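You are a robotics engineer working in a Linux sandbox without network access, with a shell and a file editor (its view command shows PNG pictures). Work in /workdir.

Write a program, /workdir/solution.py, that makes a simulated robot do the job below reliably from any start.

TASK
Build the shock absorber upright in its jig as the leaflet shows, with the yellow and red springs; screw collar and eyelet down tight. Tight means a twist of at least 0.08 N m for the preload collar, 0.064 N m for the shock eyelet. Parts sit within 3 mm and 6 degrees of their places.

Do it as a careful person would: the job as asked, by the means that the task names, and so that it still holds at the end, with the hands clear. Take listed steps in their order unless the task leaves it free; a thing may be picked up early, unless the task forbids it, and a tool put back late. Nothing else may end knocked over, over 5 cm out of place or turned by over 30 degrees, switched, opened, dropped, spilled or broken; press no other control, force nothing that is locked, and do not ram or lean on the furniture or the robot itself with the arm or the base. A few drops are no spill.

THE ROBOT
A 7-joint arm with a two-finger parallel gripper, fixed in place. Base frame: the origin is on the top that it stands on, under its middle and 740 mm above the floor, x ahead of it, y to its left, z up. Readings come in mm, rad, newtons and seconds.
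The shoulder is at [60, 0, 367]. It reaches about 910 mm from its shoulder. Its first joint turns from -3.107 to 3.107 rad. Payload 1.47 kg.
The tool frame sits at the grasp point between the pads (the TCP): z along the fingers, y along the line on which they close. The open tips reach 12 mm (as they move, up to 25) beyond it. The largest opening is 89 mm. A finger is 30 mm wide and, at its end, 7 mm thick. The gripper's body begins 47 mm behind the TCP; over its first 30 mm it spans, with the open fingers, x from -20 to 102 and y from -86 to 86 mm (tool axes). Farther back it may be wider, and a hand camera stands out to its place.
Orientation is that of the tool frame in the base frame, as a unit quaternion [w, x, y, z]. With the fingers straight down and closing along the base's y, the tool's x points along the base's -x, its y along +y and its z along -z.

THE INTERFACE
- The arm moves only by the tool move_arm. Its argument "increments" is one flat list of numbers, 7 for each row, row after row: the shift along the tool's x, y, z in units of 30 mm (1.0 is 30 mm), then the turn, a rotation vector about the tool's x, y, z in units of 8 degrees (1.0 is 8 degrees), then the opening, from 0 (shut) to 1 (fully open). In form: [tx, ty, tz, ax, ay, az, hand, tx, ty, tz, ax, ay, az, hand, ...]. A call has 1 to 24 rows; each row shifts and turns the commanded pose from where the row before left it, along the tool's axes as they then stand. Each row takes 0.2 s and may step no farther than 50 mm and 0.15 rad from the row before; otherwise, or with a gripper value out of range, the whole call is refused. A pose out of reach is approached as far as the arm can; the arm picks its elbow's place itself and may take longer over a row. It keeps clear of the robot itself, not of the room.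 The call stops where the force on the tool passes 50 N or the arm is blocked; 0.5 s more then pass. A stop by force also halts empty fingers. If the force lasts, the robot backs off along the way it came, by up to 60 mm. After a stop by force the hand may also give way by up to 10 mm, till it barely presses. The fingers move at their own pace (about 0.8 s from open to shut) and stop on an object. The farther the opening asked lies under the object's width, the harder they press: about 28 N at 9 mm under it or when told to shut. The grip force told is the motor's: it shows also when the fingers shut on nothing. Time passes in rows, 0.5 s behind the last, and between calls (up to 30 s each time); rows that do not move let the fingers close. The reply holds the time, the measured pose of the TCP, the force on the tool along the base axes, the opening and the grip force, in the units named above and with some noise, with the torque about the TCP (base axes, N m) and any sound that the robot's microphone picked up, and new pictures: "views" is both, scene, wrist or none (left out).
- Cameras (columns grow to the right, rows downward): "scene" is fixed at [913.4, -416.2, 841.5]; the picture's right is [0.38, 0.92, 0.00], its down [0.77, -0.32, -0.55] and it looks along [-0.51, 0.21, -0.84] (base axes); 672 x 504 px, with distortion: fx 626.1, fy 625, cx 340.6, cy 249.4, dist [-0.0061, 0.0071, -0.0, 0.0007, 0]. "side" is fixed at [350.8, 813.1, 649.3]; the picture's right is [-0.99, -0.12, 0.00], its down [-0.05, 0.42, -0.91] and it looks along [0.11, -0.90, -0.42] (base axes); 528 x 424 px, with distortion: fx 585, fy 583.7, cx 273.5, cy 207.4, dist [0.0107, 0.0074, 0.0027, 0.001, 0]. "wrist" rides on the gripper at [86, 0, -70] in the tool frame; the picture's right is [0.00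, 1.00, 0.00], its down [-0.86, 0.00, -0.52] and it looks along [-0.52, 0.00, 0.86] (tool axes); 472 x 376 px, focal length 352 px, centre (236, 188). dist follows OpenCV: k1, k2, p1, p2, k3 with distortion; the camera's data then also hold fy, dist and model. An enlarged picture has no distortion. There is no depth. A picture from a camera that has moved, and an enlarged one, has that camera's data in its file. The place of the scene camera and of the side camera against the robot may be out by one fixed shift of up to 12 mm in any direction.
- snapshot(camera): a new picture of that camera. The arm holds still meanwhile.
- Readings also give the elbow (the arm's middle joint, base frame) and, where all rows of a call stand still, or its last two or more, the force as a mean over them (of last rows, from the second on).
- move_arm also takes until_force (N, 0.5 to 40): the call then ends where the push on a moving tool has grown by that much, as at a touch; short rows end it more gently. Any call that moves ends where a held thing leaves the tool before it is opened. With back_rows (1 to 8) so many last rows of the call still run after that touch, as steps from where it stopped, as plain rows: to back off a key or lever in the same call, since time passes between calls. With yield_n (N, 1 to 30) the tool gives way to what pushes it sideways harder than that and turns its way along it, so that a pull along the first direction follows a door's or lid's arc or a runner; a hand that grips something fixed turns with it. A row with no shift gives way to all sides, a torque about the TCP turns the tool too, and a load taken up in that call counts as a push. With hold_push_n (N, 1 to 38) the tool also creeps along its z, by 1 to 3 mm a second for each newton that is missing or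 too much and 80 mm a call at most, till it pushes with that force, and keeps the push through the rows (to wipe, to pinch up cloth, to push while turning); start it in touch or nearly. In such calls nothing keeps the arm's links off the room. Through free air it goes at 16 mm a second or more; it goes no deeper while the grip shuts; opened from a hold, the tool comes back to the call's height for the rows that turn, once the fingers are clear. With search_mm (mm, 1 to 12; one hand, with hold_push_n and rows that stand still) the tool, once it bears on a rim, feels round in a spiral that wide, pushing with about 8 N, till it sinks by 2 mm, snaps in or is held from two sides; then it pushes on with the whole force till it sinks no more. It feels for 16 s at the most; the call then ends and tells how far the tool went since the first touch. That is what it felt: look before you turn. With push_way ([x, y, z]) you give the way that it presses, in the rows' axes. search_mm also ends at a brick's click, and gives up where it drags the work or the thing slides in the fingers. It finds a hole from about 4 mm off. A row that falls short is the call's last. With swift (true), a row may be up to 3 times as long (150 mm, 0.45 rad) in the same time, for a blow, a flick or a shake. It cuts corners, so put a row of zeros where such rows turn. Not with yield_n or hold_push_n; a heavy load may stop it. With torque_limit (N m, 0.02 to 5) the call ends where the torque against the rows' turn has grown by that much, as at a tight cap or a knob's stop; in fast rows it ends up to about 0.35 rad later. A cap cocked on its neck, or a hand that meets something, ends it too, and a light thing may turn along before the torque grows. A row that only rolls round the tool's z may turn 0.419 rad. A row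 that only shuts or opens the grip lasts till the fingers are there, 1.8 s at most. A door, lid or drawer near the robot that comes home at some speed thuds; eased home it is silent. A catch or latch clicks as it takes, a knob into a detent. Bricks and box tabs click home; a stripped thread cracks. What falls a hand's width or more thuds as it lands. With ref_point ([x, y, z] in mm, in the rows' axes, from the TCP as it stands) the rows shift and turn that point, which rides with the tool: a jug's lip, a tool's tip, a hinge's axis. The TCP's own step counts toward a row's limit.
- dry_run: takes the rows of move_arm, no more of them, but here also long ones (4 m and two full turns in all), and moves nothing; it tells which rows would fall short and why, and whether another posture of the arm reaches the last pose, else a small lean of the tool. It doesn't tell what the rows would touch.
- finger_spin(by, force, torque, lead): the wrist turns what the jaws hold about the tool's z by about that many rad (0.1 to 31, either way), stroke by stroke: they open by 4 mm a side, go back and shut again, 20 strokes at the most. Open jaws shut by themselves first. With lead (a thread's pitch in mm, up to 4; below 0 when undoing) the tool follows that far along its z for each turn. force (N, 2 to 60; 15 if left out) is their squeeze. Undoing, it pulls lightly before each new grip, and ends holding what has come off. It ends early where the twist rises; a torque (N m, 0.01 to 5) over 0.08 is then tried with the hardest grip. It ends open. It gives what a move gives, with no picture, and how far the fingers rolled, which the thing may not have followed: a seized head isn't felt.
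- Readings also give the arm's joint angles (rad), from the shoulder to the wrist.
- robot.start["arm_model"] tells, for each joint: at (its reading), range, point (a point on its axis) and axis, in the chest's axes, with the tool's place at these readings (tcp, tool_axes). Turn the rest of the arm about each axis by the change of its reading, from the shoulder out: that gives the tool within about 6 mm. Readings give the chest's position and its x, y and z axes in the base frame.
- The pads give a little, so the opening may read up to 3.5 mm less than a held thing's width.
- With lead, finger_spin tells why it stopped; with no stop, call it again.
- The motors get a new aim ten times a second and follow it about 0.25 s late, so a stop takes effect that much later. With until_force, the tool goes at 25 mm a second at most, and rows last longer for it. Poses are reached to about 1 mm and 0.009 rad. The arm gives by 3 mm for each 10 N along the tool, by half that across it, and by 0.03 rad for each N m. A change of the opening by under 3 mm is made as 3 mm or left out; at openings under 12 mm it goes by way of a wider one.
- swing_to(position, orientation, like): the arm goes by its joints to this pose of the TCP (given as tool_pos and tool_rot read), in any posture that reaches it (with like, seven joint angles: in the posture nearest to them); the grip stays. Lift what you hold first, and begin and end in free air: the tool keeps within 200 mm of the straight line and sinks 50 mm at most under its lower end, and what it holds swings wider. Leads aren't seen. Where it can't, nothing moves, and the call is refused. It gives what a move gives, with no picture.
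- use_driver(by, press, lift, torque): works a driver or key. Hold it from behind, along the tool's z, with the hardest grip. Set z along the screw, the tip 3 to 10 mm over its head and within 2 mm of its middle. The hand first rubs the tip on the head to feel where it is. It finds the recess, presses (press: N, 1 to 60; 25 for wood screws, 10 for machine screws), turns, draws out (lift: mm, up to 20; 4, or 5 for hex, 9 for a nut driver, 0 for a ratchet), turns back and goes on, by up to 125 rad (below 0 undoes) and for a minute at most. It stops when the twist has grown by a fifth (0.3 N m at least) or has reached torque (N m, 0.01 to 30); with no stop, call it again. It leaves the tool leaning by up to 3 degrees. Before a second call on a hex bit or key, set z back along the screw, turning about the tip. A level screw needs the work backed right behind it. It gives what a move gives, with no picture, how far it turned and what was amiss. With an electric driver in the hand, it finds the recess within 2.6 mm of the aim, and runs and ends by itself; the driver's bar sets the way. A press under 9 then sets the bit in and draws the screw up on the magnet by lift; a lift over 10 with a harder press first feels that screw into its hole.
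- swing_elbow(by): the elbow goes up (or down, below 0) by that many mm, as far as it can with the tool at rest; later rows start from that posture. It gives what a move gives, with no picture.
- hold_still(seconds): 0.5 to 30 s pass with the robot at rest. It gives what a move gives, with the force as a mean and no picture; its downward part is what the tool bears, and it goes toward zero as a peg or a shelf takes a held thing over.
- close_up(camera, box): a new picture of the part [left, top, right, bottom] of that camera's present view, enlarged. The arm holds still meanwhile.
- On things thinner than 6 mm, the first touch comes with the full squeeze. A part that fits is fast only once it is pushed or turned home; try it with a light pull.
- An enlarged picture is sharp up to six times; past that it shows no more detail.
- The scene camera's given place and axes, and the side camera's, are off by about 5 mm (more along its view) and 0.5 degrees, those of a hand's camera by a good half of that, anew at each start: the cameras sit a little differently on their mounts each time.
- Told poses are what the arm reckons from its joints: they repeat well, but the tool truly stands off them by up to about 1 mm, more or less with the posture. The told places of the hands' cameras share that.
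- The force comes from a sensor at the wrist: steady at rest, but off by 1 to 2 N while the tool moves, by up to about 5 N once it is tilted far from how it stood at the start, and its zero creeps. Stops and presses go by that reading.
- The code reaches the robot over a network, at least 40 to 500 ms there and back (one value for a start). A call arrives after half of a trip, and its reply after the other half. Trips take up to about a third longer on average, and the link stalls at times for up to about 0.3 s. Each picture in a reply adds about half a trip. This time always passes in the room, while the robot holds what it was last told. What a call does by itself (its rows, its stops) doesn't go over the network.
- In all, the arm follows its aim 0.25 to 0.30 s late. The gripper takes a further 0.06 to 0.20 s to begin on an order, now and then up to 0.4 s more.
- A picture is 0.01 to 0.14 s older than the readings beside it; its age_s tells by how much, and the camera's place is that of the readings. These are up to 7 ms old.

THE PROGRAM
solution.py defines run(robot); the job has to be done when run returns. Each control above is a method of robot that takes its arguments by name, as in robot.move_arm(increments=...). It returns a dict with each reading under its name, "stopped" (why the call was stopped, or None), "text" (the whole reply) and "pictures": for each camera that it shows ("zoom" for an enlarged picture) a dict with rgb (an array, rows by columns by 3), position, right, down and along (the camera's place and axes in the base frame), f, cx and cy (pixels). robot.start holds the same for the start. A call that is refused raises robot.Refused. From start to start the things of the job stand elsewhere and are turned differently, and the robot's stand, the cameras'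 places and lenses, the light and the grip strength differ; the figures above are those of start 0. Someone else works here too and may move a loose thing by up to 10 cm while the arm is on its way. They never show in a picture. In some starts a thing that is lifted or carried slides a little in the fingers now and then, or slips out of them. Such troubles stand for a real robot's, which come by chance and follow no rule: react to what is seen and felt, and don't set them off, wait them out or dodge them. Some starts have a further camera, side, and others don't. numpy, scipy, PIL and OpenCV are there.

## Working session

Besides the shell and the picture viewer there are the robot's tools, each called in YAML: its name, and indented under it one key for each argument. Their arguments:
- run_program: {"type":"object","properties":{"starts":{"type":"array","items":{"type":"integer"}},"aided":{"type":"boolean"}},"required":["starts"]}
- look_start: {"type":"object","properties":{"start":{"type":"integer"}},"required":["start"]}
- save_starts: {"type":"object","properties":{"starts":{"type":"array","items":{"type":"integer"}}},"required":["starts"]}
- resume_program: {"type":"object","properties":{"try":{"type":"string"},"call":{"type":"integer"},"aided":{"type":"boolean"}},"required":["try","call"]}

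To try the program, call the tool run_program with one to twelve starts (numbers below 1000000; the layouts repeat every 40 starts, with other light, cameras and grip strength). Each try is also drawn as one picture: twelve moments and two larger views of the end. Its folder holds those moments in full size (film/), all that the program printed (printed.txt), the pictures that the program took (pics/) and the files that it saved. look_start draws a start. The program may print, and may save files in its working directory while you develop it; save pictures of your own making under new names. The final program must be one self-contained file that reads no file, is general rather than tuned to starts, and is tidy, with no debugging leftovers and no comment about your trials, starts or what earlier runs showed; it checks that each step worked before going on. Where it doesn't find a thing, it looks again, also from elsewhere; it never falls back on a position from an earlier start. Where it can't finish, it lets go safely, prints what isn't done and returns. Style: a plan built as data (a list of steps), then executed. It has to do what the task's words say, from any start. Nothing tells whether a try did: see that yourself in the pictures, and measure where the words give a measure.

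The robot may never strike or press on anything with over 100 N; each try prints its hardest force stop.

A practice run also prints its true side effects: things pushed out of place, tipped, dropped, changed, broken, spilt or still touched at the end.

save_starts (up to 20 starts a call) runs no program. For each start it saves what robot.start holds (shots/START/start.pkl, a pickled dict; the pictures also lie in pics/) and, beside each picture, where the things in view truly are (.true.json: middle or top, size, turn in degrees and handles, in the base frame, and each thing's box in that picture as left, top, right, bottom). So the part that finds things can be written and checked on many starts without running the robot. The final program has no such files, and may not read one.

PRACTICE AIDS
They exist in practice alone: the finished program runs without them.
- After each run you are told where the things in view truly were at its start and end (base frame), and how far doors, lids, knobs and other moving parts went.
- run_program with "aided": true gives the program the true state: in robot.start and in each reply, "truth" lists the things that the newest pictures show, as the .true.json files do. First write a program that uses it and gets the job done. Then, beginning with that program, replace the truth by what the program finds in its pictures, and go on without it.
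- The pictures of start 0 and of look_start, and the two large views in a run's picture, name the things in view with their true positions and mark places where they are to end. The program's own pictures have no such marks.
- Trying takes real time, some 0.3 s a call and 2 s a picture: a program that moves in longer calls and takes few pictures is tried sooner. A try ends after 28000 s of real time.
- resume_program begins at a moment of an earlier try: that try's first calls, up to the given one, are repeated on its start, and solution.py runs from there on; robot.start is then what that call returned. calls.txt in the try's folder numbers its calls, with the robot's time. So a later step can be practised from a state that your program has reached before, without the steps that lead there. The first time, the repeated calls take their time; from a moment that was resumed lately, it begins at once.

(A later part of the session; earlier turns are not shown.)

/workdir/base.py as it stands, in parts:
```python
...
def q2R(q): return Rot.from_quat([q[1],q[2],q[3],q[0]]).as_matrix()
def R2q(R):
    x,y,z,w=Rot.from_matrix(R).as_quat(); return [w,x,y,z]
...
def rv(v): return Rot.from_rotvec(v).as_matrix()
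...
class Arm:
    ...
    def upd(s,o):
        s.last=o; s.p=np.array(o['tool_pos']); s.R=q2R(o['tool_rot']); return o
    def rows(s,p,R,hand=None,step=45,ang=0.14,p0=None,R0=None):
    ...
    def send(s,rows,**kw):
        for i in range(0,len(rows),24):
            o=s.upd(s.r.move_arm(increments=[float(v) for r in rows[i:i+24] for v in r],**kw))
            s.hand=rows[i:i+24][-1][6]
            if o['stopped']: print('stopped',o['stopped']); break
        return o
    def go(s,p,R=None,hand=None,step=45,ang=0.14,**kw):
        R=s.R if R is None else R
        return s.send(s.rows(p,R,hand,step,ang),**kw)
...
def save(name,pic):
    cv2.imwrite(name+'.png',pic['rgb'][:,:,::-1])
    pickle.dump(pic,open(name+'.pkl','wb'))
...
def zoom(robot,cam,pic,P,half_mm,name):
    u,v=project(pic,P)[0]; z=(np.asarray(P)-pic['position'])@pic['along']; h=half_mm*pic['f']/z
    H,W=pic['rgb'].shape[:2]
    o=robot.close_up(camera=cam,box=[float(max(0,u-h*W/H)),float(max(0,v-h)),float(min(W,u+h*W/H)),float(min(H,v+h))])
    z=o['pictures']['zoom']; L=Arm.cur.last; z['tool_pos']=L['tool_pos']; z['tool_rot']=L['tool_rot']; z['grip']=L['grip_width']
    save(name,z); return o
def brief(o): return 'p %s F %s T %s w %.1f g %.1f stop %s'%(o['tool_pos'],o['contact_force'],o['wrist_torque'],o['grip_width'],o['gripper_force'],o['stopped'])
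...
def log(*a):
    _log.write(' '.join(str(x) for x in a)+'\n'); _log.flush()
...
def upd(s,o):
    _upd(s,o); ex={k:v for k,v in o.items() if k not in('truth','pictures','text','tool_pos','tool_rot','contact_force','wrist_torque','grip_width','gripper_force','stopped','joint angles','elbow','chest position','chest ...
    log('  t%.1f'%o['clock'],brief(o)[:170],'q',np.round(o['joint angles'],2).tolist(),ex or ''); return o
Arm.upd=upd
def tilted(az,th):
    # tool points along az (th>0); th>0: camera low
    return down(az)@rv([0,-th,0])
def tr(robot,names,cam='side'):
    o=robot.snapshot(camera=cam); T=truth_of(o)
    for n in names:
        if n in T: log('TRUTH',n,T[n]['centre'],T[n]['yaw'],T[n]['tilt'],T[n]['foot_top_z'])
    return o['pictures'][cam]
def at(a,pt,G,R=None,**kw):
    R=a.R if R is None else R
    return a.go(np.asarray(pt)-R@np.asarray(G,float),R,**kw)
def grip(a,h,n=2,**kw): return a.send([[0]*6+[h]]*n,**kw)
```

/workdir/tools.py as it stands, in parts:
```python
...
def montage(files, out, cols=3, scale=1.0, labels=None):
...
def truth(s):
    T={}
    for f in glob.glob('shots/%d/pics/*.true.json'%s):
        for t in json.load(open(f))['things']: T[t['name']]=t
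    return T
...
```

```bash
cd /workdir; cat > show.sh <<'EOF'
#!/bin/bash
# show.sh glob cols scale : montage of the latest run's saved pictures
d=$(ls -d runs/*/ | sort | tail -1)
python3 -c "
from tools import *
montage(sorted(glob.glob('$d'+'$1.png')),'tmp/m0.png',cols=${2:-3},scale=${3:-1})"
EOF
chmod +x show.sh; d=$(ls -d runs/*/ | sort | tail -1); cat $d/log.txt; ./show.sh 'p?' 3 1
```

```text
[[ 0.66913061  0.          0.74314483]
 [ 0.         -1.          0.        ]
 [ 0.74314483  0.         -0.66913061]]
  t3.3 p [638.1, 236.6, 237.9] F [-1.6, 0.2, -1.0] T [0.0, -0.26, 0.04] w 88.9 g 0.0 stop None q [1.29, 0.63, -0.75, 2.12, 0.94, -0.18, -0.19] 
  t4.7 p [639.2, 235.4, 98.4] F [-1.5, 0.2, -0.8] T [0.02, -0.22, 0.04] w 44.1 g 0.1 stop None q [0.88, 0.89, -0.3, 2.04, 0.67, -0.51, 0.05] {"joints allow a turn about the tool's z of": [4.887, -5.76]}
  t7.8 p [638.5, 235.6, 37.5] F [-1.9, 0.2, -0.1] T [0.01, -0.2, 0.03] w 44.1 g 0.1 stop None q [0.82, 1.06, -0.25, 1.94, 0.63, -0.58, 0.11] {"joints allow a turn about the tool's z of": [4.712, -5.76]}
  t9.4 p [638.4, 235.5, 37.0] F [-2.0, 0.1, -0.6] T [0.03, -0.24, 0.04] w 23.2 g 27.9 stop None q [0.82, 1.06, -0.25, 1.94, 0.63, -0.58, 0.11] {'mean force': [-2.0, -0.01, -0.61], "joints allow a turn about the tool's z of": [4.712, -5.76]}
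  t10.6 p [638.5, 235.6, 78.8] F [-1.8, 0.6, -2.0] T [-0.04, -0.24, -0.03] w 23.2 g 28.3 stop None q [0.86, 0.94, -0.28, 2.01, 0.65, -0.53, 0.07] {"joints allow a turn about the tool's z of": [4.887, -5.76]}
  t12.1 p [639.0, 236.9, 237.9] F [-1.7, 0.4, -2.3] T [-0.02, -0.28, -0.01] w 23.2 g 27.3 stop None q [1.29, 0.63, -0.76, 2.12, 0.9, -0.18, -0.15] {"joints allow a turn about the tool's z of": [3.665, -6.283]}
TRUTH shock body [629.0, 237.0, 226.0] -90.0 90 [209.0, 243.0]
[[-0.74314483  0.          0.66913061]
 [ 0.          1.          0.        ]
 [-0.66913061  0.         -0.74314483]]
[[ 0.74314483  0.         -0.66913061]
 [ 0.         -1.          0.        ]
 [-0.66913061  0.         -0.74314483]]
  t15.3 p [521.5, 124.6, 234.5] F [2.0, 0.2, 0.3] T [-0.04, 0.07, -0.01] w 23.2 g 28.1 stop None q [0.67, 0.91, -0.8, 1.23, 0.56, 1.98, -0.12] {"joints allow a turn about the tool's z of": [3.491, -3.316]}
  t16.5 p [462.4, 125.3, 135.1] F [2.4, -0.2, 0.1] T [0.01, 0.12, -0.06] w 23.2 g 28.2 stop None q [0.83, 0.9, -0.79, 1.63, 0.6, 1.67, -0.19] {"joints allow a turn about the tool's z of": [3.491, -3.142]}
TRUTH shock body [450.0, 125.0, 147.0] -173.0 0 [59.0, 234.0]
  t18.4 p [462.9, 125.3, 119.7] F [2.5, 0.2, -1.0] T [-0.04, 0.05, -0.2] w 23.2 g 27.1 stop stopped in row 1: the force on the tool changed by as much as was asked; the commanded q [0.83, 0.93, -0.79, 1.62, 0.62, 1.66, -0.2] {"joints allow a turn about the tool's z of": [3.491, -3.142], 'stopped in row 1': "the force on the tool changed by as much as was asked; the commanded pose now lies on the row's line, as far along as the tool got"}
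  t19.6 p [462.6, 125.4, 120.1] F [2.7, 0.1, -1.8] T [-0.04, 0.01, -0.18] w 23.2 g 27.4 stop None q [0.83, 0.93, -0.79, 1.62, 0.62, 1.65, -0.2] {'mean force': [2.74, 0.06, -1.73], "joints allow a turn about the tool's z of": [3.491, -3.142]}
TRUTH shock body [450.0, 125.0, 131.0] -173.0 0 [44.0, 219.0]
TRUTH shock jig [450.0, 125.0, 28.0] -180.0 0 [8.0, 48.0]
  t20.9 p [464.6, 125.9, 116.8] F [1.2, 0.8, 19.4] T [0.0, 0.5, -0.35] w 23.2 g 28.3 stop None q [0.82, 0.94, -0.78, 1.6, 0.62, 1.66, -0.2] {"joints allow a turn about the tool's z of": [3.491, -4.014]}
  t22.1 p [464.5, 125.7, 116.0] F [1.9, 0.7, 16.9] T [0.0, 0.37, -0.42] w 23.2 g 28.1 stop None q [0.82, 0.94, -0.78, 1.61, 0.62, 1.66, -0.2] {'mean force': [1.48, 0.68, 18.0], "joints allow a turn about the tool's z of": [3.491, -4.014]}
TRUTH shock body [453.0, 125.0, 128.0] -175.0 2 [39.0, 216.0]
TRUTH shock jig [450.0, 125.0, 28.0] -180.0 0 [8.0, 48.0]
  t24.0 p [464.5, 125.6, 115.6] F [2.3, 0.5, 1.2] T [-0.07, 0.15, 0.01] w 53.6 g 0.0 stop None q [0.82, 0.94, -0.78, 1.61, 0.62, 1.65, -0.2] {'mean force': [2.22, 0.12, 1.19], "joints allow a turn about the tool's z of": [3.491, -4.014]}
  t25.1 p [509.0, 125.0, 160.8] F [2.7, -0.1, 1.4] T [-0.01, 0.17, -0.05] w 53.6 g 0.0 stop None q [0.71, 0.97, -0.77, 1.36, 0.58, 1.81, -0.15] {"joints allow a turn about the tool's z of": [3.491, -3.84]}
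TRUTH shock body [450.0, 125.0, 115.0] -180.0 0 [27.0, 203.0]
TRUTH shock jig [450.0, 125.0, 28.0] -180.0 0 [8.0, 48.0]
```

View /workdir/tmp/m0.png

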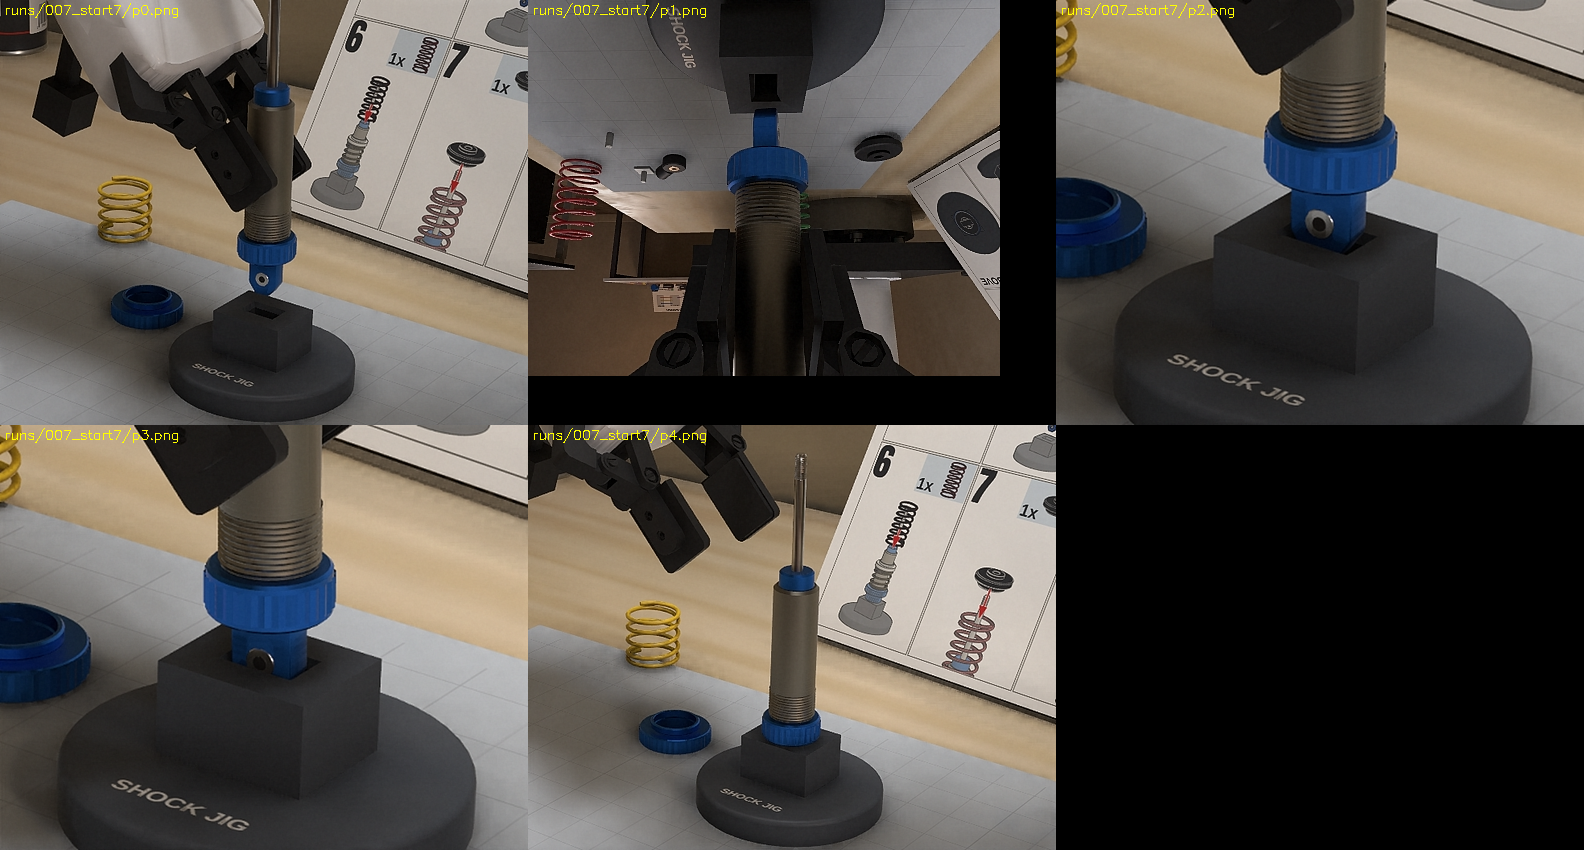

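```bash
cd /workdir; python3 -c "
from tools import *
print([tuple(truth(s)['shock body']['foot_top_z']) for s in range(39) if s!=19])"
python3 - <<'EOF'
s=open('/workdir/base.py').read()
s=s.replace("'chest axes','clock')}","'chest axes','clock','stopped in row 1',\"joints allow a turn about the tool's z of\")}").replace("brief(o)[:170]","brief(o)[:130]")
open('/workdir/base.py','w').write(s)
EOF
cat base.py > solution.py; cat >> solution.py <<'EOF'
def run(robot):
    a=Arm(robot) if 'tool_pos' in robot.start else None
    if a is None:
        robot.start=robot.hold_still(seconds=0.5); a=Arm(robot)
    J=np.array([450,125,0.]); c=np.array([546,100,12.5])
    a.go(a.p+[40,0,120])
    th=np.radians(30); G=np.array([-6,0,23.])
    R=tilted(np.pi/2*0+np.pi,-th); log(R)   # camera high, tool points to +x
    R=tilted(np.pi*0.5,-th); log(R)
    a.upd(robot.swing_to(position=list(map(float,c+[0,0,280]-R@G)),orientation=R2q(R)))
    at(a,c+[0,0,40],G,R,hand=0.65); at(a,c+[0,0,2],G,R,until_force=5); grip(a,0)
    G=a.R.T@(c-a.p); log('G',G)
    at(a,c+[0,0,230],G,R)
    at(a,J+[0,0,220],G,R)
    o=robot.snapshot(camera='wrist'); save('p0',o['pictures']['wrist'])
    at(a,J+[0,0,150],G,R,step=15)
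    o=robot.snapshot(camera='wrist'); save('p1',o['pictures']['wrist'])
    S=tr(robot,['preload collar']); zoom(robot,'side',S,J+[0,0,160],90,'p2')
    at(a,J+[0,0,60],G,R,until_force=4); grip(a,0,3)
    S=tr(robot,['preload collar','shock body']); zoom(robot,'side',S,J+[0,0,130],110,'p3')
    grip(a,0.65); 
    S=tr(robot,['preload collar','shock body']); zoom(robot,'side',S,J+[0,0,70],40,'p4')
    o=robot.snapshot(camera='wrist'); save('p5',o['pictures']['wrist'])
EOF
```

```text
[(9.0, 42.0), (9.0, 42.0), (9.0, 42.0), (9.0, 42.0), (9.0, 42.0), (9.0, 42.0), (9.0, 42.0), (9.0, 42.0), (9.0, 42.0), (9.0, 42.0), (9.0, 42.0), (9.0, 42.0), (9.0, 42.0), (9.0, 42.0), (9.0, 42.0), (9.0, 42.0), (9.0, 42.0), (9.0, 42.0), (9.0, 42.0), (9.0, 42.0), (9.0, 42.0), (9.0, 42.0), (9.0, 42.0), (9.0, 42.0), (9.0, 42.0), (9.0, 42.0), (9.0, 42.0), (9.0, 42.0), (9.0, 42.0), (9.0, 42.0), (9.0, 42.0), (9.0, 42.0), (9.0, 42.0), (9.0, 42.0), (9.0, 42.0), (9.0, 42.0), (9.0, 42.0), (9.0, 42.0)]
```

resume_program:
  try: "007_start7"
  call: 22
  aided: true

```text
start 7: the program ran to its end; ended at 47 s after 20 calls; force stops 0; side effects: none; picture: runs/008_start7/film.png
truly, at the start (base frame, mm): shock body middle [628.0, 236.0, 26.0], turned -90.0 degrees; short spring middle [630.0, 13.0, 26.0], turned -22.0 degrees; spring coupler middle [428.0, 284.0, 15.0], turned 99.0 degrees; long red spring middle [266.0, 299.0, 43.0], turned -175.0 degrees; spring cup middle [308.0, 32.0, 15.0], turned 102.0 degrees; preload collar middle [546.0, 100.0, 15.0], turned 36.0 degrees; shock eyelet middle [272.0, 213.0, 14.0], turned 49.0 degrees; shock kit board middle [450.0, 160.0, 12.0], turned 180.0 degrees; long green spring middle [240.0, 100.0, 43.0], turned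 180.0 degrees; shock jig middle [450.0, 125.0, 28.0], turned 180.0 degrees
truly, at the end (base frame, mm): shock body middle [450.0, 125.0, 115.0], turned -180.0 degrees; short spring middle [630.0, 13.0, 26.0], turned -22.0 degrees; spring coupler middle [428.0, 284.0, 15.0], turned 99.0 degrees; long red spring middle [266.0, 299.0, 43.0], turned -175.0 degrees; spring cup middle [308.0, 32.0, 15.0], turned 102.0 degrees; preload collar middle [450.0, 125.0, 73.0], turned 37.0 degrees; shock eyelet middle [272.0, 213.0, 14.0], turned 49.0 degrees; shock jig middle [450.0, 125.0, 28.0], turned -180.0 degrees; shock kit board middle [450.0, 160.0, 12.0], turned 180.0 degrees; long green spring middle [240.0, 100.0, 43.0], turned 180.0 degrees; shock leaflet middle [371.0, -166.0, 133.0], turned 173.0 degrees
stopped stopped in row 3: the force on the tool changed by as much as was asked; the commanded pose now lies on the row's line, as far along as the tool got
```

```bash
cd /workdir; d=$(ls -d runs/*/ | sort | tail -1); cat $d/log.txt; ./show.sh 'p?' 3 1
```

```text
  t26.3 p [548.5, 125.5, 281.3] F [2.3, 0.3, 1.1] T [-0.04, 0.16, -0.01] w 53.6 g 0.1 stop None q [0.53, 0.98, -0.75, 0.9, 0.56, 2.16, -0.06] 
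[[ 8.66025404e-01 -1.22464680e-16  5.00000000e-01]
 [-1.06057524e-16 -1.00000000e+00 -6.12323400e-17]
 [ 5.00000000e-01  0.00000000e+00 -8.66025404e-01]]
[[-5.30287619e-17 -1.00000000e+00 -3.06161700e-17]
 [-8.66025404e-01  6.12323400e-17 -5.00000000e-01]
 [ 5.00000000e-01  0.00000000e+00 -8.66025404e-01]]
  t29.0 p [545.9, 106.2, 314.9] F [0.4, 0.2, -0.1] T [-0.04, 0.06, -0.04] w 53.6 g 0.1 stop None q [1.53, 0.83, -1.45, 1.8, 0.31, 1.3, 1.58] 
  t30.8 p [547.5, 106.1, 75.8] F [0.4, -0.1, 0.2] T [0.03, 0.05, -0.03] w 57.8 g 0.0 stop None q [1.33, 1.12, -1.03, 1.91, 0.58, 0.87, 1.64] 
  t32.9 p [545.6, 106.1, 37.4] F [1.3, 0.2, 0.2] T [-0.01, 0.17, -0.1] w 57.8 g 0.0 stop None q [1.28, 1.18, -0.96, 1.88, 0.62, 0.81, 1.65] 
  t34.3 p [545.7, 106.3, 37.7] F [0.7, 0.5, 0.5] T [-0.03, 0.09, -0.05] w 39.9 g 27.8 stop None q [1.29, 1.18, -0.96, 1.88, 0.62, 0.81, 1.65] {'mean force': [0.76, 0.23, 0.22]}
G [-7.07531374 -0.22650927 24.9941719 ]
  t36.2 p [545.9, 106.7, 268.2] F [0.8, -0.1, -0.1] T [0.02, 0.12, -0.06] w 39.9 g 27.5 stop None q [1.51, 0.86, -1.37, 1.86, 0.35, 1.2, 1.61] 
  t37.6 p [449.1, 130.8, 244.4] F [0.6, 0.3, -0.6] T [-0.06, 0.08, -0.04] w 39.9 g 28.1 stop None q [1.91, 0.84, -1.52, 2.18, 0.37, 1.15, 1.7] 
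  t39.3 p [450.0, 131.8, 175.4] F [0.9, -0.1, -0.3] T [0.0, 0.13, -0.07] w 39.9 g 28.6 stop None q [1.8, 0.88, -1.34, 2.22, 0.46, 1.0, 1.71] 
TRUTH preload collar [450.0, 125.0, 152.0] 36.0 0 [145.0, 158.0]
  t43.6 p [449.8, 131.9, 96.5] F [0.8, 0.0, 0.7] T [-0.04, 0.19, -0.08] w 39.9 g 27.5 stop stopped in row 3: the force on the tool changed q [1.66, 0.97, -1.12, 2.21, 0.58, 0.85, 1.72] {'stopped in row 3': "the force on the tool changed by as much as was asked; the commanded pose now lies on the row's line, as far along as the tool got"}
  t44.8 p [449.8, 131.9, 96.6] F [1.2, -0.1, 0.1] T [-0.05, 0.18, -0.1] w 39.9 g 27.9 stop None q [1.66, 0.97, -1.12, 2.21, 0.58, 0.85, 1.72] {'mean force': [0.92, -0.23, 0.29]}
TRUTH preload collar [450.0, 125.0, 73.0] 37.0 0 [66.0, 79.0]
TRUTH shock body [450.0, 125.0, 115.0] -180.0 0 [27.0, 203.0]
  t46.4 p [449.8, 131.8, 96.6] F [0.7, -0.3, 0.0] T [0.03, 0.1, -0.06] w 58.1 g 0.0 stop None q [1.66, 0.97, -1.12, 2.21, 0.58, 0.85, 1.71] {'mean force': [1.1, -0.14, -0.07]}
TRUTH preload collar [450.0, 125.0, 73.0] 37.0 0 [66.0, 79.0]
TRUTH shock body [450.0, 125.0, 115.0] -180.0 0 [27.0, 203.0]
```

View /workdir/tmp/m0.png

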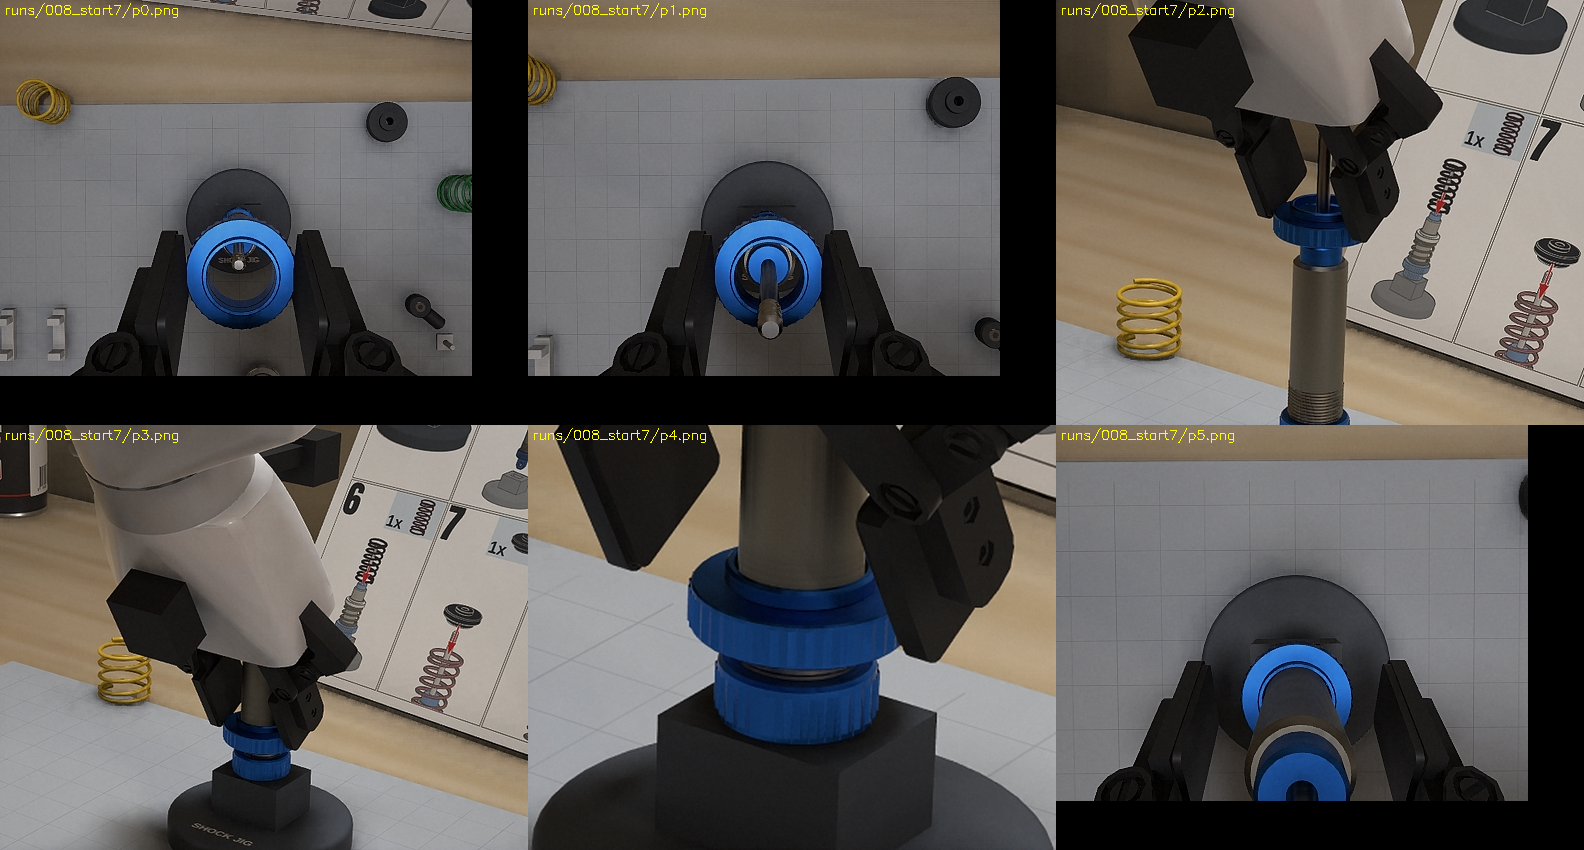

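```bash
cd /workdir; cat >> base.py <<'EOF'
def turn_rows(a,pt,ang,dz=0,hand=None,step=0.14,axis=(0,0,1)):
    n=int(np.ceil(abs(ang)/step)); rows=[]; p,R=a.p,a.R; axis=np.array(axis,float)
    for i in range(1,n+1):
        Q=rv(axis*ang*i/n); p1=pt+Q@(a.p-pt)+axis*dz*i/n; R1=Q@a.R
        rows+=a.rows(p1,R1,hand,step=50,ang=0.15,p0=p,R0=R); p,R=p1,R1
    return rows
def begin(robot):
    if 'tool_pos' not in robot.start: robot.start=robot.hold_still(seconds=0.5)
    return Arm(robot)
EOF
cat base.py > solution.py; cat >> solution.py <<'EOF'
def run(robot):
    a=begin(robot)
    J=np.array([450,125,0.])
    p0,R0=a.p.copy(),a.R.copy()
    a.send(turn_rows(a,J,1.2,hand=0.58))
    for k in range(14):
        grip(a,0,3)
        for j in range(2):
            o=a.send(turn_rows(a,J,-1.2,dz=-1.5*1.2/6.283,step=0.1),torque_limit=0.3)
            if o['stopped']: log(o['text']); break
        grip(a,0,3)
        S=tr(robot,['preload collar','shock jig'])
        if o['stopped']: break
        grip(a,0.58,1)
        z=a.p[2]; az=np.arctan2(a.R[1,2],a.R[0,2]); az0=np.arctan2(R0[1,2],R0[0,2])
        a.send(turn_rows(a,J,(az0+1.2-az)%(2*np.pi)))
        Q=rv([0,0,1.2]); p=J+Q@(p0-J); p[2]=z; a.go(p,Q@R0)
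    zoom(robot,'side',S,J+[0,0,70],40,'p0')
    grip(a,0.58,1)
    S=tr(robot,['preload collar','shock jig'])
EOF
```

```text
(no output)
```

resume_program:
  try: "008_start7"
  call: 42
  aided: true

```text
start 7: the program ran to its end; ended at 88 s after 24 calls; force stops 0; side effects: none; picture: runs/009_start7/film.png
truly, at the start (base frame, mm): shock body middle [628.0, 236.0, 26.0], turned -90.0 degrees; short spring middle [630.0, 13.0, 26.0], turned -22.0 degrees; spring coupler middle [428.0, 284.0, 15.0], turned 99.0 degrees; long red spring middle [266.0, 299.0, 43.0], turned -175.0 degrees; spring cup middle [308.0, 32.0, 15.0], turned 102.0 degrees; preload collar middle [546.0, 100.0, 15.0], turned 36.0 degrees; shock eyelet middle [272.0, 213.0, 14.0], turned 49.0 degrees; shock kit board middle [450.0, 160.0, 12.0], turned 180.0 degrees; long green spring middle [240.0, 100.0, 43.0], turned 180.0 degrees; shock jig middle [450.0, 125.0, 28.0], turned 180.0 degrees
truly, at the end (base frame, mm): shock body middle [451.0, 125.0, 115.0], turned 179.0 degrees; short spring middle [630.0, 13.0, 26.0], turned -22.0 degrees; spring coupler middle [428.0, 284.0, 15.0], turned 99.0 degrees; long red spring middle [266.0, 299.0, 43.0], turned -175.0 degrees; spring cup middle [308.0, 32.0, 15.0], turned 102.0 degrees; preload collar middle [451.0, 125.0, 72.0], turned 116.0 degrees; shock eyelet middle [272.0, 213.0, 14.0], turned 49.0 degrees; shock jig middle [451.0, 125.0, 28.0], turned 180.0 degrees; shock kit board middle [450.0, 160.0, 12.0], turned 180.0 degrees; long green spring middle [240.0, 100.0, 43.0], turned 180.0 degrees; shock leaflet middle [371.0, -166.0, 133.0], turned 173.0 degrees
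stopped stopped in row 5: the torque grew by the amount asked; the commanded pose is now the measured one
```

```bash
cd /workdir; d=$(ls -d runs/*/ | sort | tail -1); cat $d/log.txt | cut -c1-230 | sed 's/stop None//'; tail -3 $d/calls.txt
```

```text
  t49.0 p [443.8, 128.3, 96.6] F [-0.9, -0.1, -0.7] T [0.0, -0.15, 0.05] w 52.1 g 0.2  q [1.5, 0.55, -0.86, 2.72, 0.31, -0.2, 0.82] 
  t50.6 p [442.2, 127.7, 99.2] F [-5.3, -1.6, 8.0] T [-0.13, -0.09, -0.01] w 37.2 g 26.8  q [1.52, 0.55, -0.87, 2.73, 0.32, -0.2, 0.82] {'mean force': [-4.32, -1.36, 6.0]}
  t53.6 p [450.5, 134.4, 99.5] F [-2.0, -0.5, 8.3] T [0.01, 0.25, -0.08] w 36.1 g 23.8  q [1.66, 0.98, -1.13, 2.2, 0.58, 0.88, 1.71] 
  t56.6 p [459.2, 127.9, 99.5] F [0.3, 1.8, 8.7] T [0.12, 0.25, -0.09] w 35.7 g 22.5  q [1.24, 1.07, -1.12, 1.84, 0.82, 1.46, 2.49] 
  t57.9 p [459.2, 127.8, 99.5] F [0.1, 1.8, 8.2] T [0.1, 0.24, -0.07] w 35.7 g 22.3  q [1.24, 1.07, -1.12, 1.84, 0.82, 1.46, 2.49] {'mean force': [0.05, 1.86, 8.31]}
TRUTH preload collar [451.0, 125.0, 72.0] -99.0 0 [66.0, 79.0]
TRUTH shock jig [450.0, 125.0, 28.0] -180.0 0 [8.0, 48.0]
  t59.6 p [458.9, 128.0, 99.8] F [1.8, 0.0, 1.0] T [0.01, 0.17, -0.06] w 51.3 g 0.0  q [1.25, 1.07, -1.12, 1.85, 0.82, 1.46, 2.49] {'mean force': [2.36, 0.33, 2.87]}
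  t63.8 p [440.8, 128.3, 96.2] F [-1.0, 0.0, -0.5] T [-0.01, -0.15, 0.06] w 51.3 g 0.1  q [1.53, 0.56, -0.87, 2.73, 0.33, -0.19, 0.79] 
  t64.6 p [443.9, 127.5, 100.1] F [-1.1, 0.3, -0.4] T [-0.04, -0.18, 0.04] w 51.3 g 0.0  q [1.51, 0.54, -0.87, 2.72, 0.33, -0.18, 0.8] 
  t66.2 p [442.3, 127.9, 103.8] F [-7.6, -0.7, 12.5] T [-0.08, 0.0, 0.05] w 23.6 g 27.5  q [1.54, 0.53, -0.9, 2.73, 0.33, -0.17, 0.79] {'mean force': [-5.81, -0.52, 8.55]}
  t70.4 p [450.2, 134.1, 103.1] F [-2.3, 0.7, 8.5] T [-0.01, 0.27, 0.2] w 23.6 g 27.2  q [1.67, 0.96, -1.14, 2.22, 0.59, 0.86, 1.69] 
  t73.4 p [459.6, 128.9, 102.4] F [1.1, 3.3, 7.8] T [0.17, 0.22, 0.19] w 23.6 g 27.8  q [1.27, 1.07, -1.14, 1.87, 0.82, 1.44, 2.49] 
  t74.6 p [459.6, 128.9, 102.4] F [1.3, 2.9, 7.7] T [0.22, 0.24, 0.16] w 23.6 g 28.2  q [1.27, 1.07, -1.14, 1.87, 0.82, 1.44, 2.49] {'mean force': [1.44, 3.01, 7.63]}
TRUTH preload collar [451.0, 125.0, 72.0] 134.0 0 [65.0, 78.0]
TRUTH shock jig [450.0, 125.0, 28.0] 180.0 0 [8.0, 48.0]
  t76.3 p [459.6, 128.9, 102.4] F [1.9, -0.2, 0.9] T [0.04, 0.21, -0.09] w 51.7 g 0.0  q [1.27, 1.07, -1.14, 1.87, 0.82, 1.44, 2.49] {'mean force': [1.75, -0.08, 0.84]}
  t80.5 p [438.9, 126.9, 100.3] F [-0.9, 0.4, -0.7] T [-0.05, -0.16, 0.02] w 51.7 g 0.0  q [1.52, 0.52, -0.87, 2.74, 0.33, -0.17, 0.8] 
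  t81.3 p [443.9, 126.9, 102.2] F [-0.9, -0.1, -0.6] T [0.01, -0.14, 0.06] w 51.7 g 0.0  q [1.52, 0.53, -0.88, 2.73, 0.33, -0.18, 0.79] 
  t82.9 p [443.3, 127.3, 104.1] F [-4.6, 0.2, 6.6] T [-0.02, -0.05, 0.06] w 23.6 g 27.7  q [1.53, 0.52, -0.9, 2.73, 0.33, -0.17, 0.79] {'mean force': [-3.43, 0.02, 4.6]}
  t84.9 p [444.4, 129.8, 104.0] F [-0.4, -0.5, 0.9] T [-0.05, -0.11, 0.04] w 23.6 g 28.0 stop stopped in row 5: the torque grew by the amo q [1.75, 0.7, -1.04, 2.59, 0.52, 0.17, 1.05] {'stopped in row 5': 'the torque grew by the a
clock: 84.9
tool_pos: [444.4, 129.8, 104.0]
tool_rot: [0.093, 0.904, -0.346, 0.234]
contact_force: [-0.4, -0.5, 0.9]
wrist_torque: [-0.05, -0.11, 0.04]
grip_width: 23.6
gripper_force: 28.0
joint angles: [1.751, 0.703, -1.044, 2.594, 0.517, 0.171, 1.051]
elbow: [67.1, 214.1, 573.2]
joints allow a turn about the tool's z of: [2.443, -5.236]
chest position: [0.0, -0.0, 366.9]
chest axes: [[1.0, 0.0, 0.0], [0.0, 1.0, 0.0], [0.0, 0.0, 1.0]]
stopped in row 5: the torque grew by the amount asked; the commanded pose is now the measured one
  t86.1 p [444.4, 130.0, 104.0] F [-0.5, -0.7, -0.1] T [-0.03, -0.08, 0.03] w 23.6 g 27.9  q [1.75, 0.7, -1.04, 2.59, 0.52, 0.17, 1.05] {'mean force': [-0.59, -0.66, 0.05]}
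TRUTH preload collar [451.0, 125.0, 72.0] 116.0 0 [65.0, 78.0]
TRUTH shock jig [451.0, 125.0, 28.0] 180.0 0 [8.0, 48.0]
  t87.5 p [444.4, 130.0, 104.0] F [-0.3, 0.0, -0.5] T [-0.01, -0.07, 0.04] w 51.7 g 0.1  q [1.75, 0.7, -1.04, 2.59, 0.52, 0.17, 1.05] {'mean force': [-0.57, -0.24, -0.28]}
TRUTH preload collar [451.0, 125.0, 72.0] 116.0 0 [65.0, 78.0]
TRUTH shock jig [451.0, 125.0, 28.0] 180.0 0 [8.0, 48.0]
64 86.2 s close_up
65 87.5 s move_arm
66 87.5 s snapshot
```

```bash
cd /workdir; cat base.py > solution.py; cat >> solution.py <<'EOF'
def run(robot):
    a=begin(robot)
    J=np.array([450,125,0.])
    a.go(a.p+[0,0,150])
    th=np.radians(42); G=np.array([0,0,16.]); az=np.radians(-90+60)
    R=tilted(az,th); z=70.5
    a.upd(robot.swing_to(position=list(map(float,J+[0,0,260]-R@G-R[:,2]*70)),orientation=R2q(R)))
    at(a,J+[0,0,z]-R[:,2]*70,G,R,hand=0.6); at(a,J+[0,0,z],G,R,until_force=5)
    o=robot.snapshot(camera='wrist'); save('p1',o['pictures']['wrist'])
    done=False
    for k in range(16):
        grip(a,0,3)
        o=a.send(turn_rows(a,J,-2.1,dz=-1.5*2.1/6.283,step=0.09),torque_limit=0.15)
        z-=0.5
        grip(a,0,3)
        S=tr(robot,['preload collar','shock jig'])
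        if o['stopped']: break
        grip(a,0.58,1)
        a.send(turn_rows(a,J,2.1))
        at(a,J+[0,0,z],G,R)
    zoom(robot,'side',S,J+[0,0,70],40,'p0')
EOF
```

```text
(no output)
```

resume_program:
  try: "008_start7"
  call: 42
  aided: true

```text
start 7: the program ran to its end; ended at 229 s after 94 calls; force stops 0; side effects: shock collar is still touched; picture: runs/010_start7/film.png
truly, at the start (base frame, mm): shock body middle [628.0, 236.0, 26.0], turned -90.0 degrees; short spring middle [630.0, 13.0, 26.0], turned -22.0 degrees; spring coupler middle [428.0, 284.0, 15.0], turned 99.0 degrees; long red spring middle [266.0, 299.0, 43.0], turned -175.0 degrees; spring cup middle [308.0, 32.0, 15.0], turned 102.0 degrees; preload collar middle [546.0, 100.0, 15.0], turned 36.0 degrees; shock eyelet middle [272.0, 213.0, 14.0], turned 49.0 degrees; shock kit board middle [450.0, 160.0, 12.0], turned 180.0 degrees; long green spring middle [240.0, 100.0, 43.0], turned 180.0 degrees; shock jig middle [450.0, 125.0, 28.0], turned 180.0 degrees
truly, at the end (base frame, mm): shock body middle [450.0, 125.0, 115.0], turned 175.0 degrees; short spring middle [630.0, 13.0, 26.0], turned -22.0 degrees; spring coupler middle [428.0, 284.0, 15.0], turned 99.0 degrees; long red spring middle [266.0, 299.0, 43.0], turned -175.0 degrees; spring cup middle [308.0, 32.0, 15.0], turned 102.0 degrees; preload collar middle [450.0, 125.0, 67.0], turned 31.0 degrees; shock eyelet middle [272.0, 213.0, 14.0], turned 49.0 degrees; shock jig middle [450.0, 125.0, 28.0], turned 175.0 degrees; shock kit board middle [450.0, 160.0, 12.0], turned 180.0 degrees; long green spring middle [240.0, 100.0, 43.0], turned 180.0 degrees; shock leaflet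 middle [371.0, -166.0, 133.0], turned 173.0 degrees
stopped stopped in row 5: the torque grew by the amount asked; the commanded pose is now the measured one
```

```bash
cd /workdir; d=$(ls -d runs/*/ | sort | tail -1); cat $d/log.txt | grep -E "mean|TRUTH|stopped" | cut -c1-200 | sed 's/stop None//; s/q \[.*\] {/{/'; tail -3 $d/calls.txt
```

```text
  t59.0 p [440.6, 130.3, 82.7] F [-1.0, 0.3, -0.8] T [-0.05, -0.18, 0.05] w 40.3 g 27.5  {'mean force': [-1.0, 0.23, -0.63]}
  t65.6 p [458.4, 131.4, 82.5] F [3.3, -1.2, 0.9] T [-0.04, 0.13, -0.13] w 40.3 g 27.8  {'mean force': [3.59, -1.52, 0.79]}
TRUTH preload collar [450.0, 125.0, 73.0] -83.0 0 [66.0, 79.0]
TRUTH shock jig [450.0, 125.0, 28.0] -180.0 0 [8.0, 48.0]
  t66.7 p [458.5, 131.4, 82.5] F [2.3, -0.4, 0.9] T [0.07, 0.18, -0.18] w 51.7 g 0.2  {'mean force': [2.52, -0.57, 0.65]}
  t72.7 p [441.1, 130.3, 82.1] F [-1.5, -0.3, -0.5] T [-0.05, -0.2, 0.07] w 40.3 g 27.8  {'mean force': [-1.55, -0.48, -0.67]}
  t79.2 p [459.1, 131.4, 81.5] F [2.6, -1.3, 1.3] T [0.03, 0.13, -0.13] w 40.3 g 27.6  {'mean force': [2.28, -1.53, 1.2]}
TRUTH preload collar [450.0, 125.0, 72.0] 157.0 0 [65.0, 78.0]
TRUTH shock jig [450.0, 125.0, 28.0] -180.0 0 [8.0, 48.0]
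  t80.3 p [459.7, 131.5, 82.0] F [2.0, -0.1, 0.7] T [0.04, 0.16, -0.13] w 51.3 g 0.1  {'mean force': [2.21, -0.34, 0.97]}
  t86.3 p [440.9, 130.2, 81.9] F [-1.0, 0.1, -0.6] T [-0.05, -0.17, 0.07] w 40.3 g 27.8  {'mean force': [-1.12, 0.15, -0.59]}
  t92.9 p [458.4, 130.9, 81.9] F [2.1, 0.1, 0.9] T [0.02, 0.14, -0.12] w 40.3 g 27.3  {'mean force': [2.22, -0.01, 0.99]}
TRUTH preload collar [450.0, 125.0, 72.0] 37.0 0 [66.0, 79.0]
TRUTH shock jig [450.0, 125.0, 28.0] -180.0 0 [8.0, 48.0]
  t94.2 p [458.5, 130.9, 81.9] F [2.2, 0.1, 1.0] T [0.02, 0.17, -0.13] w 51.7 g 0.1  {'mean force': [2.23, 0.05, 0.58]}
  t100.2 p [440.7, 130.0, 81.1] F [-1.1, 0.3, -1.0] T [-0.07, -0.19, 0.06] w 40.3 g 27.8  {'mean force': [-1.17, 0.26, -0.69]}
  t106.8 p [458.6, 130.8, 81.0] F [1.6, 2.5, 1.3] T [0.16, 0.15, -0.15] w 40.3 g 27.8  {'mean force': [1.38, 2.32, 1.25]}
TRUTH preload collar [450.0, 125.0, 71.0] -83.0 1 [65.0, 78.0]
TRUTH shock jig [450.0, 125.0, 28.0] -180.0 0 [8.0, 48.0]
  t107.9 p [458.6, 130.7, 81.0] F [2.1, -0.5, 1.3] T [0.11, 0.13, -0.18] w 51.3 g 0.0  {'mean force': [1.97, 0.4, 1.03]}
  t113.9 p [441.2, 130.2, 80.6] F [-1.1, 0.3, -0.8] T [-0.08, -0.19, 0.02] w 40.3 g 27.4  {'mean force': [-1.22, 0.14, -0.61]}
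  t120.5 p [458.8, 131.2, 80.5] F [0.9, -0.8, 1.2] T [0.01, 0.22, -0.14] w 40.3 g 27.7  {'mean force': [1.84, -0.83, 1.41]}
TRUTH preload collar [451.0, 126.0, 71.0] 159.0 0 [64.0, 78.0]
TRUTH shock jig [450.0, 125.0, 28.0] -180.0 0 [8.0, 48.0]
  t121.8 p [459.0, 131.3, 81.2] F [2.5, 0.1, 1.5] T [0.05, 0.15, -0.14] w 51.3 g 0.0  {'mean force': [1.97, -0.12, 0.85]}
  t127.8 p [441.2, 129.8, 80.6] F [-1.3, 0.1, -0.5] T [-0.01, -0.2, 0.08] w 40.3 g 27.9  {'mean force': [-1.1, 0.13, -0.73]}
  t134.4 p [458.7, 130.6, 79.4] F [2.8, 0.2, 1.0] T [0.04, 0.21, -0.16] w 40.3 g 27.5  {'mean force': [2.49, 0.12, 1.18]}
TRUTH preload collar [450.0, 125.0, 70.0] 38.0 0 [63.0, 76.0]
TRUTH shock jig [450.0, 125.0, 28.0] -180.0 0 [8.0, 48.0]
  t135.6 p [458.6, 130.6, 80.6] F [2.3, -0.6, 1.4] T [0.13, 0.13, -0.19] w 51.3 g 0.2  {'mean force': [2.52, -0.16, 1.03]}
  t141.6 p [441.5, 129.5, 80.5] F [-1.4, 0.0, -0.7] T [-0.07, -0.24, 0.07] w 40.3 g 28.4  {'mean force': [-1.04, 0.29, -0.69]}
  t148.2 p [457.6, 130.5, 79.9] F [3.8, -1.5, 1.2] T [-0.02, 0.09, -0.11] w 40.3 g 27.4  {'mean force': [3.73, -1.57, 1.22]}
TRUTH preload collar [450.0, 125.0, 70.0] -81.0 0 [63.0, 76.0]
TRUTH shock jig [450.0, 125.0, 28.0] -180.0 0 [8.0, 48.0]
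  t149.5 p [457.6, 130.7, 80.3] F [2.4, 0.6, 1.4] T [0.0, 0.14, -0.1] w 51.3 g 0.1  {'mean force': [2.79, -0.09, 0.7]}
  t155.5 p [440.7, 130.3, 79.3] F [-1.2, -0.1, -0.7] T [0.0, -0.19, 0.1] w 39.9 g 27.5  {'mean force': [-1.13, -0.01, -0.42]}
  t162.1 p [458.3, 131.0, 78.5] F [2.4, -0.1, 1.2] T [0.07, 0.16, -0.16] w 39.9 g 27.3  {'mean force': [2.39, 0.09, 1.21]}
TRUTH preload collar [450.0, 125.0, 69.0] 160.0 0 [62.0, 76.0]
TRUTH shock jig [450.0, 125.0, 28.0] -180.0 0 [8.0, 48.0]
  t163.4 p [458.3, 131.2, 79.7] F [2.5, 0.1, 1.2] T [0.05, 0.17, -0.15] w 51.3 g 0.1  {'mean force': [2.38, -0.07, 0.79]}
  t169.4 p [441.4, 130.2, 78.1] F [-0.8, 0.1, -0.6] T [-0.05, -0.16, 0.05] w 39.5 g 27.7  {'mean force': [-0.75, -0.03, -0.57]}
  t176.0 p [458.9, 130.7, 77.7] F [-1.0, 0.1, 1.6] T [0.06, 0.2, -0.13] w 39.5 g 27.6  {'mean force': [-1.09, -0.04, 1.48]}
TRUTH preload collar [451.0, 125.0, 69.0] 42.0 0 [62.0, 75.0]
TRUTH shock jig [450.0, 125.0, 28.0] -180.0 0 [8.0, 48.0]
  t177.1 p [459.6, 131.3, 78.0] F [2.2, 0.5, 1.5] T [0.01, 0.12, -0.09] w 51.7 g 0.0  {'mean force': [1.38, 0.22, 1.18]}
  t183.1 p [441.4, 130.6, 78.0] F [-0.5, -2.0, -0.2] T [-0.15, -0.21, 0.03] w 39.5 g 28.1  {'mean force': [-0.72, -0.96, -0.31]}
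  t189.7 p [458.9, 130.3, 77.1] F [-0.2, 2.3, 1.5] T [0.1, 0.18, -0.14] w 39.5 g 28.0  {'mean force': [-0.04, 2.4, 1.61]}
TRUTH preload collar [451.0, 125.0, 68.0] -76.0 1 [61.0, 75.0]
TRUTH shock jig [450.0, 125.0, 28.0] -180.0 0 [8.0, 48.0]
  t191.0 p [459.9, 128.6, 78.2] F [2.5, 0.3, 1.1] T [0.01, 0.18, -0.13] w 51.7 g 0.0  {'mean force': [1.86, 0.85, 1.15]}
  t197.1 p [441.8, 130.5, 78.4] F [-0.7, -2.1, -0.4] T [-0.14, -0.25, 0.04] w 39.5 g 27.5  {'mean force': [-1.0, -1.03, -0.46]}
  t203.8 p [458.9, 130.3, 77.3] F [-0.6, 0.3, 2.2] T [0.01, 0.24, -0.14] w 39.5 g 27.8  {'mean force': [-0.47, 0.24, 2.21]}
TRUTH preload collar [451.0, 125.0, 67.0] 166.0 1 [61.0, 74.0]
TRUTH shock jig [450.0, 125.0, 28.0] -180.0 0 [8.0, 48.0]
  t205.1 p [459.8, 129.0, 77.6] F [2.2, -0.1, 1.1] T [0.06, 0.14, -0.15] w 51.7 g 0.0  {'mean force': [1.67, 0.07, 1.22]}
  t212.7 p [439.5, 130.4, 77.0] F [-0.1, 1.3, 0.8] T [-0.08, -0.22, 0.09] w 39.5 g 28.5  {'mean force': [-0.67, 0.82, -0.02]}
  t219.3 p [459.8, 132.1, 76.9] F [5.1, 2.3, 1.4] T [0.21, 0.01, -0.02] w 39.5 g 28.5  {'mean force': [5.24, 2.43, 1.54]}
TRUTH preload collar [450.0, 125.0, 68.0] 45.0 1 [61.0, 75.0]
TRUTH shock jig [450.0, 125.0, 28.0] 180.0 0 [8.0, 48.0]
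  t220.6 p [459.1, 130.6, 76.8] F [2.4, 0.4, 1.2] T [0.01, 0.15, -0.11] w 51.7 g 0.0  {'mean force': [2.96, 0.73, 1.11]}
  t226.6 p [440.9, 129.9, 76.1] F [-1.3, -0.2, -0.5] T [-0.03, -0.21, 0.11] w 39.5 g 28.4  {'mean force': [-1.35, 0.01, -0.63]}
  t228.0 p [442.4, 132.1, 75.9] F [-0.9, 0.3, -0.5] T [-0.11, -0.15, 0.04] w 39.5 g 27.5 stop stopped in row 5: the torque grew by the amou {'stopped in
  t229.2 p [442.4, 132.2, 75.9] F [-0.7, 0.5, -0.7] T [-0.1, -0.15, 0.04] w 39.5 g 28.1  {'mean force': [-0.95, 0.42, -0.45]}
TRUTH preload collar [450.0, 125.0, 67.0] 31.0 0 [60.0, 73.0]
TRUTH shock jig [450.0, 125.0, 28.0] 175.0 0 [8.0, 48.0]
134 229.2 s move_arm
135 229.3 s snapshot
136 229.3 s close_up
```

```bash
cd /workdir; tail -9 runs/010_start7/calls.txt; cat base.py > solution.py; cat >> solution.py <<'EOF'
def run(robot):
    a=begin(robot); a.hand=0
    J=np.array([450,125,0.])
    def meas(n=10):
        T=[];F=[]
        for i in range(n):
            o=robot.move_arm(increments=[0]*7); T.append(o['wrist_torque']); F.append(o['contact_force'])
        T=np.array(T);F=np.array(F); R=q2R(o['tool_rot']); p=np.array(o['tool_pos'])
        Tax=T[:,2]+np.cross((p-J)/1000,F)[:,2]
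        log('MEAS az %.2f Tz %.3f sd %.3f Tax %.3f'%(np.degrees(np.arctan2(R[1,2],R[0,2])),T[:,2].mean(),T[:,2].std(),Tax.mean()),F.mean(0).round(1))
        tr(robot,['preload collar','shock jig'])
    meas()
    for k in range(14):
        a.send(turn_rows(a,J,-0.025,step=0.013)); meas()
    grip(a,0.58); meas()
EOF
```

```text
128 219.3 s snapshot
129 220.6 s move_arm
130 224.2 s move_arm
131 225.0 s move_arm
132 226.6 s move_arm
133 228.0 s move_arm
134 229.2 s move_arm
135 229.3 s snapshot
136 229.3 s close_up
```

resume_program:
  try: "010_start7"
  call: 132
  aided: true

```text
start 7: the program ran to its end; ended at 373 s after 191 calls; force stops 0; side effects: shock collar is still touched; picture: runs/011_start7/film.png
truly, at the start (base frame, mm): shock body middle [628.0, 236.0, 26.0], turned -90.0 degrees; short spring middle [630.0, 13.0, 26.0], turned -22.0 degrees; spring coupler middle [428.0, 284.0, 15.0], turned 99.0 degrees; long red spring middle [266.0, 299.0, 43.0], turned -175.0 degrees; spring cup middle [308.0, 32.0, 15.0], turned 102.0 degrees; preload collar middle [546.0, 100.0, 15.0], turned 36.0 degrees; shock eyelet middle [272.0, 213.0, 14.0], turned 49.0 degrees; shock kit board middle [450.0, 160.0, 12.0], turned 180.0 degrees; long green spring middle [240.0, 100.0, 43.0], turned 180.0 degrees; shock jig middle [450.0, 125.0, 28.0], turned 180.0 degrees
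truly, at the end (base frame, mm): shock body middle [450.0, 124.0, 115.0], turned 171.0 degrees; short spring middle [630.0, 13.0, 26.0], turned -22.0 degrees; spring coupler middle [428.0, 284.0, 15.0], turned 99.0 degrees; long red spring middle [266.0, 299.0, 43.0], turned -175.0 degrees; spring cup middle [308.0, 32.0, 15.0], turned 102.0 degrees; preload collar middle [450.0, 124.0, 67.0], turned 27.0 degrees; shock eyelet middle [272.0, 213.0, 14.0], turned 49.0 degrees; shock jig middle [450.0, 124.0, 28.0], turned 174.0 degrees; shock kit board middle [450.0, 160.0, 12.0], turned 180.0 degrees; long green spring middle [240.0, 100.0, 43.0], turned 180.0 degrees; shock leaflet middle [371.0, -166.0, 133.0], turned 173.0 degrees
```

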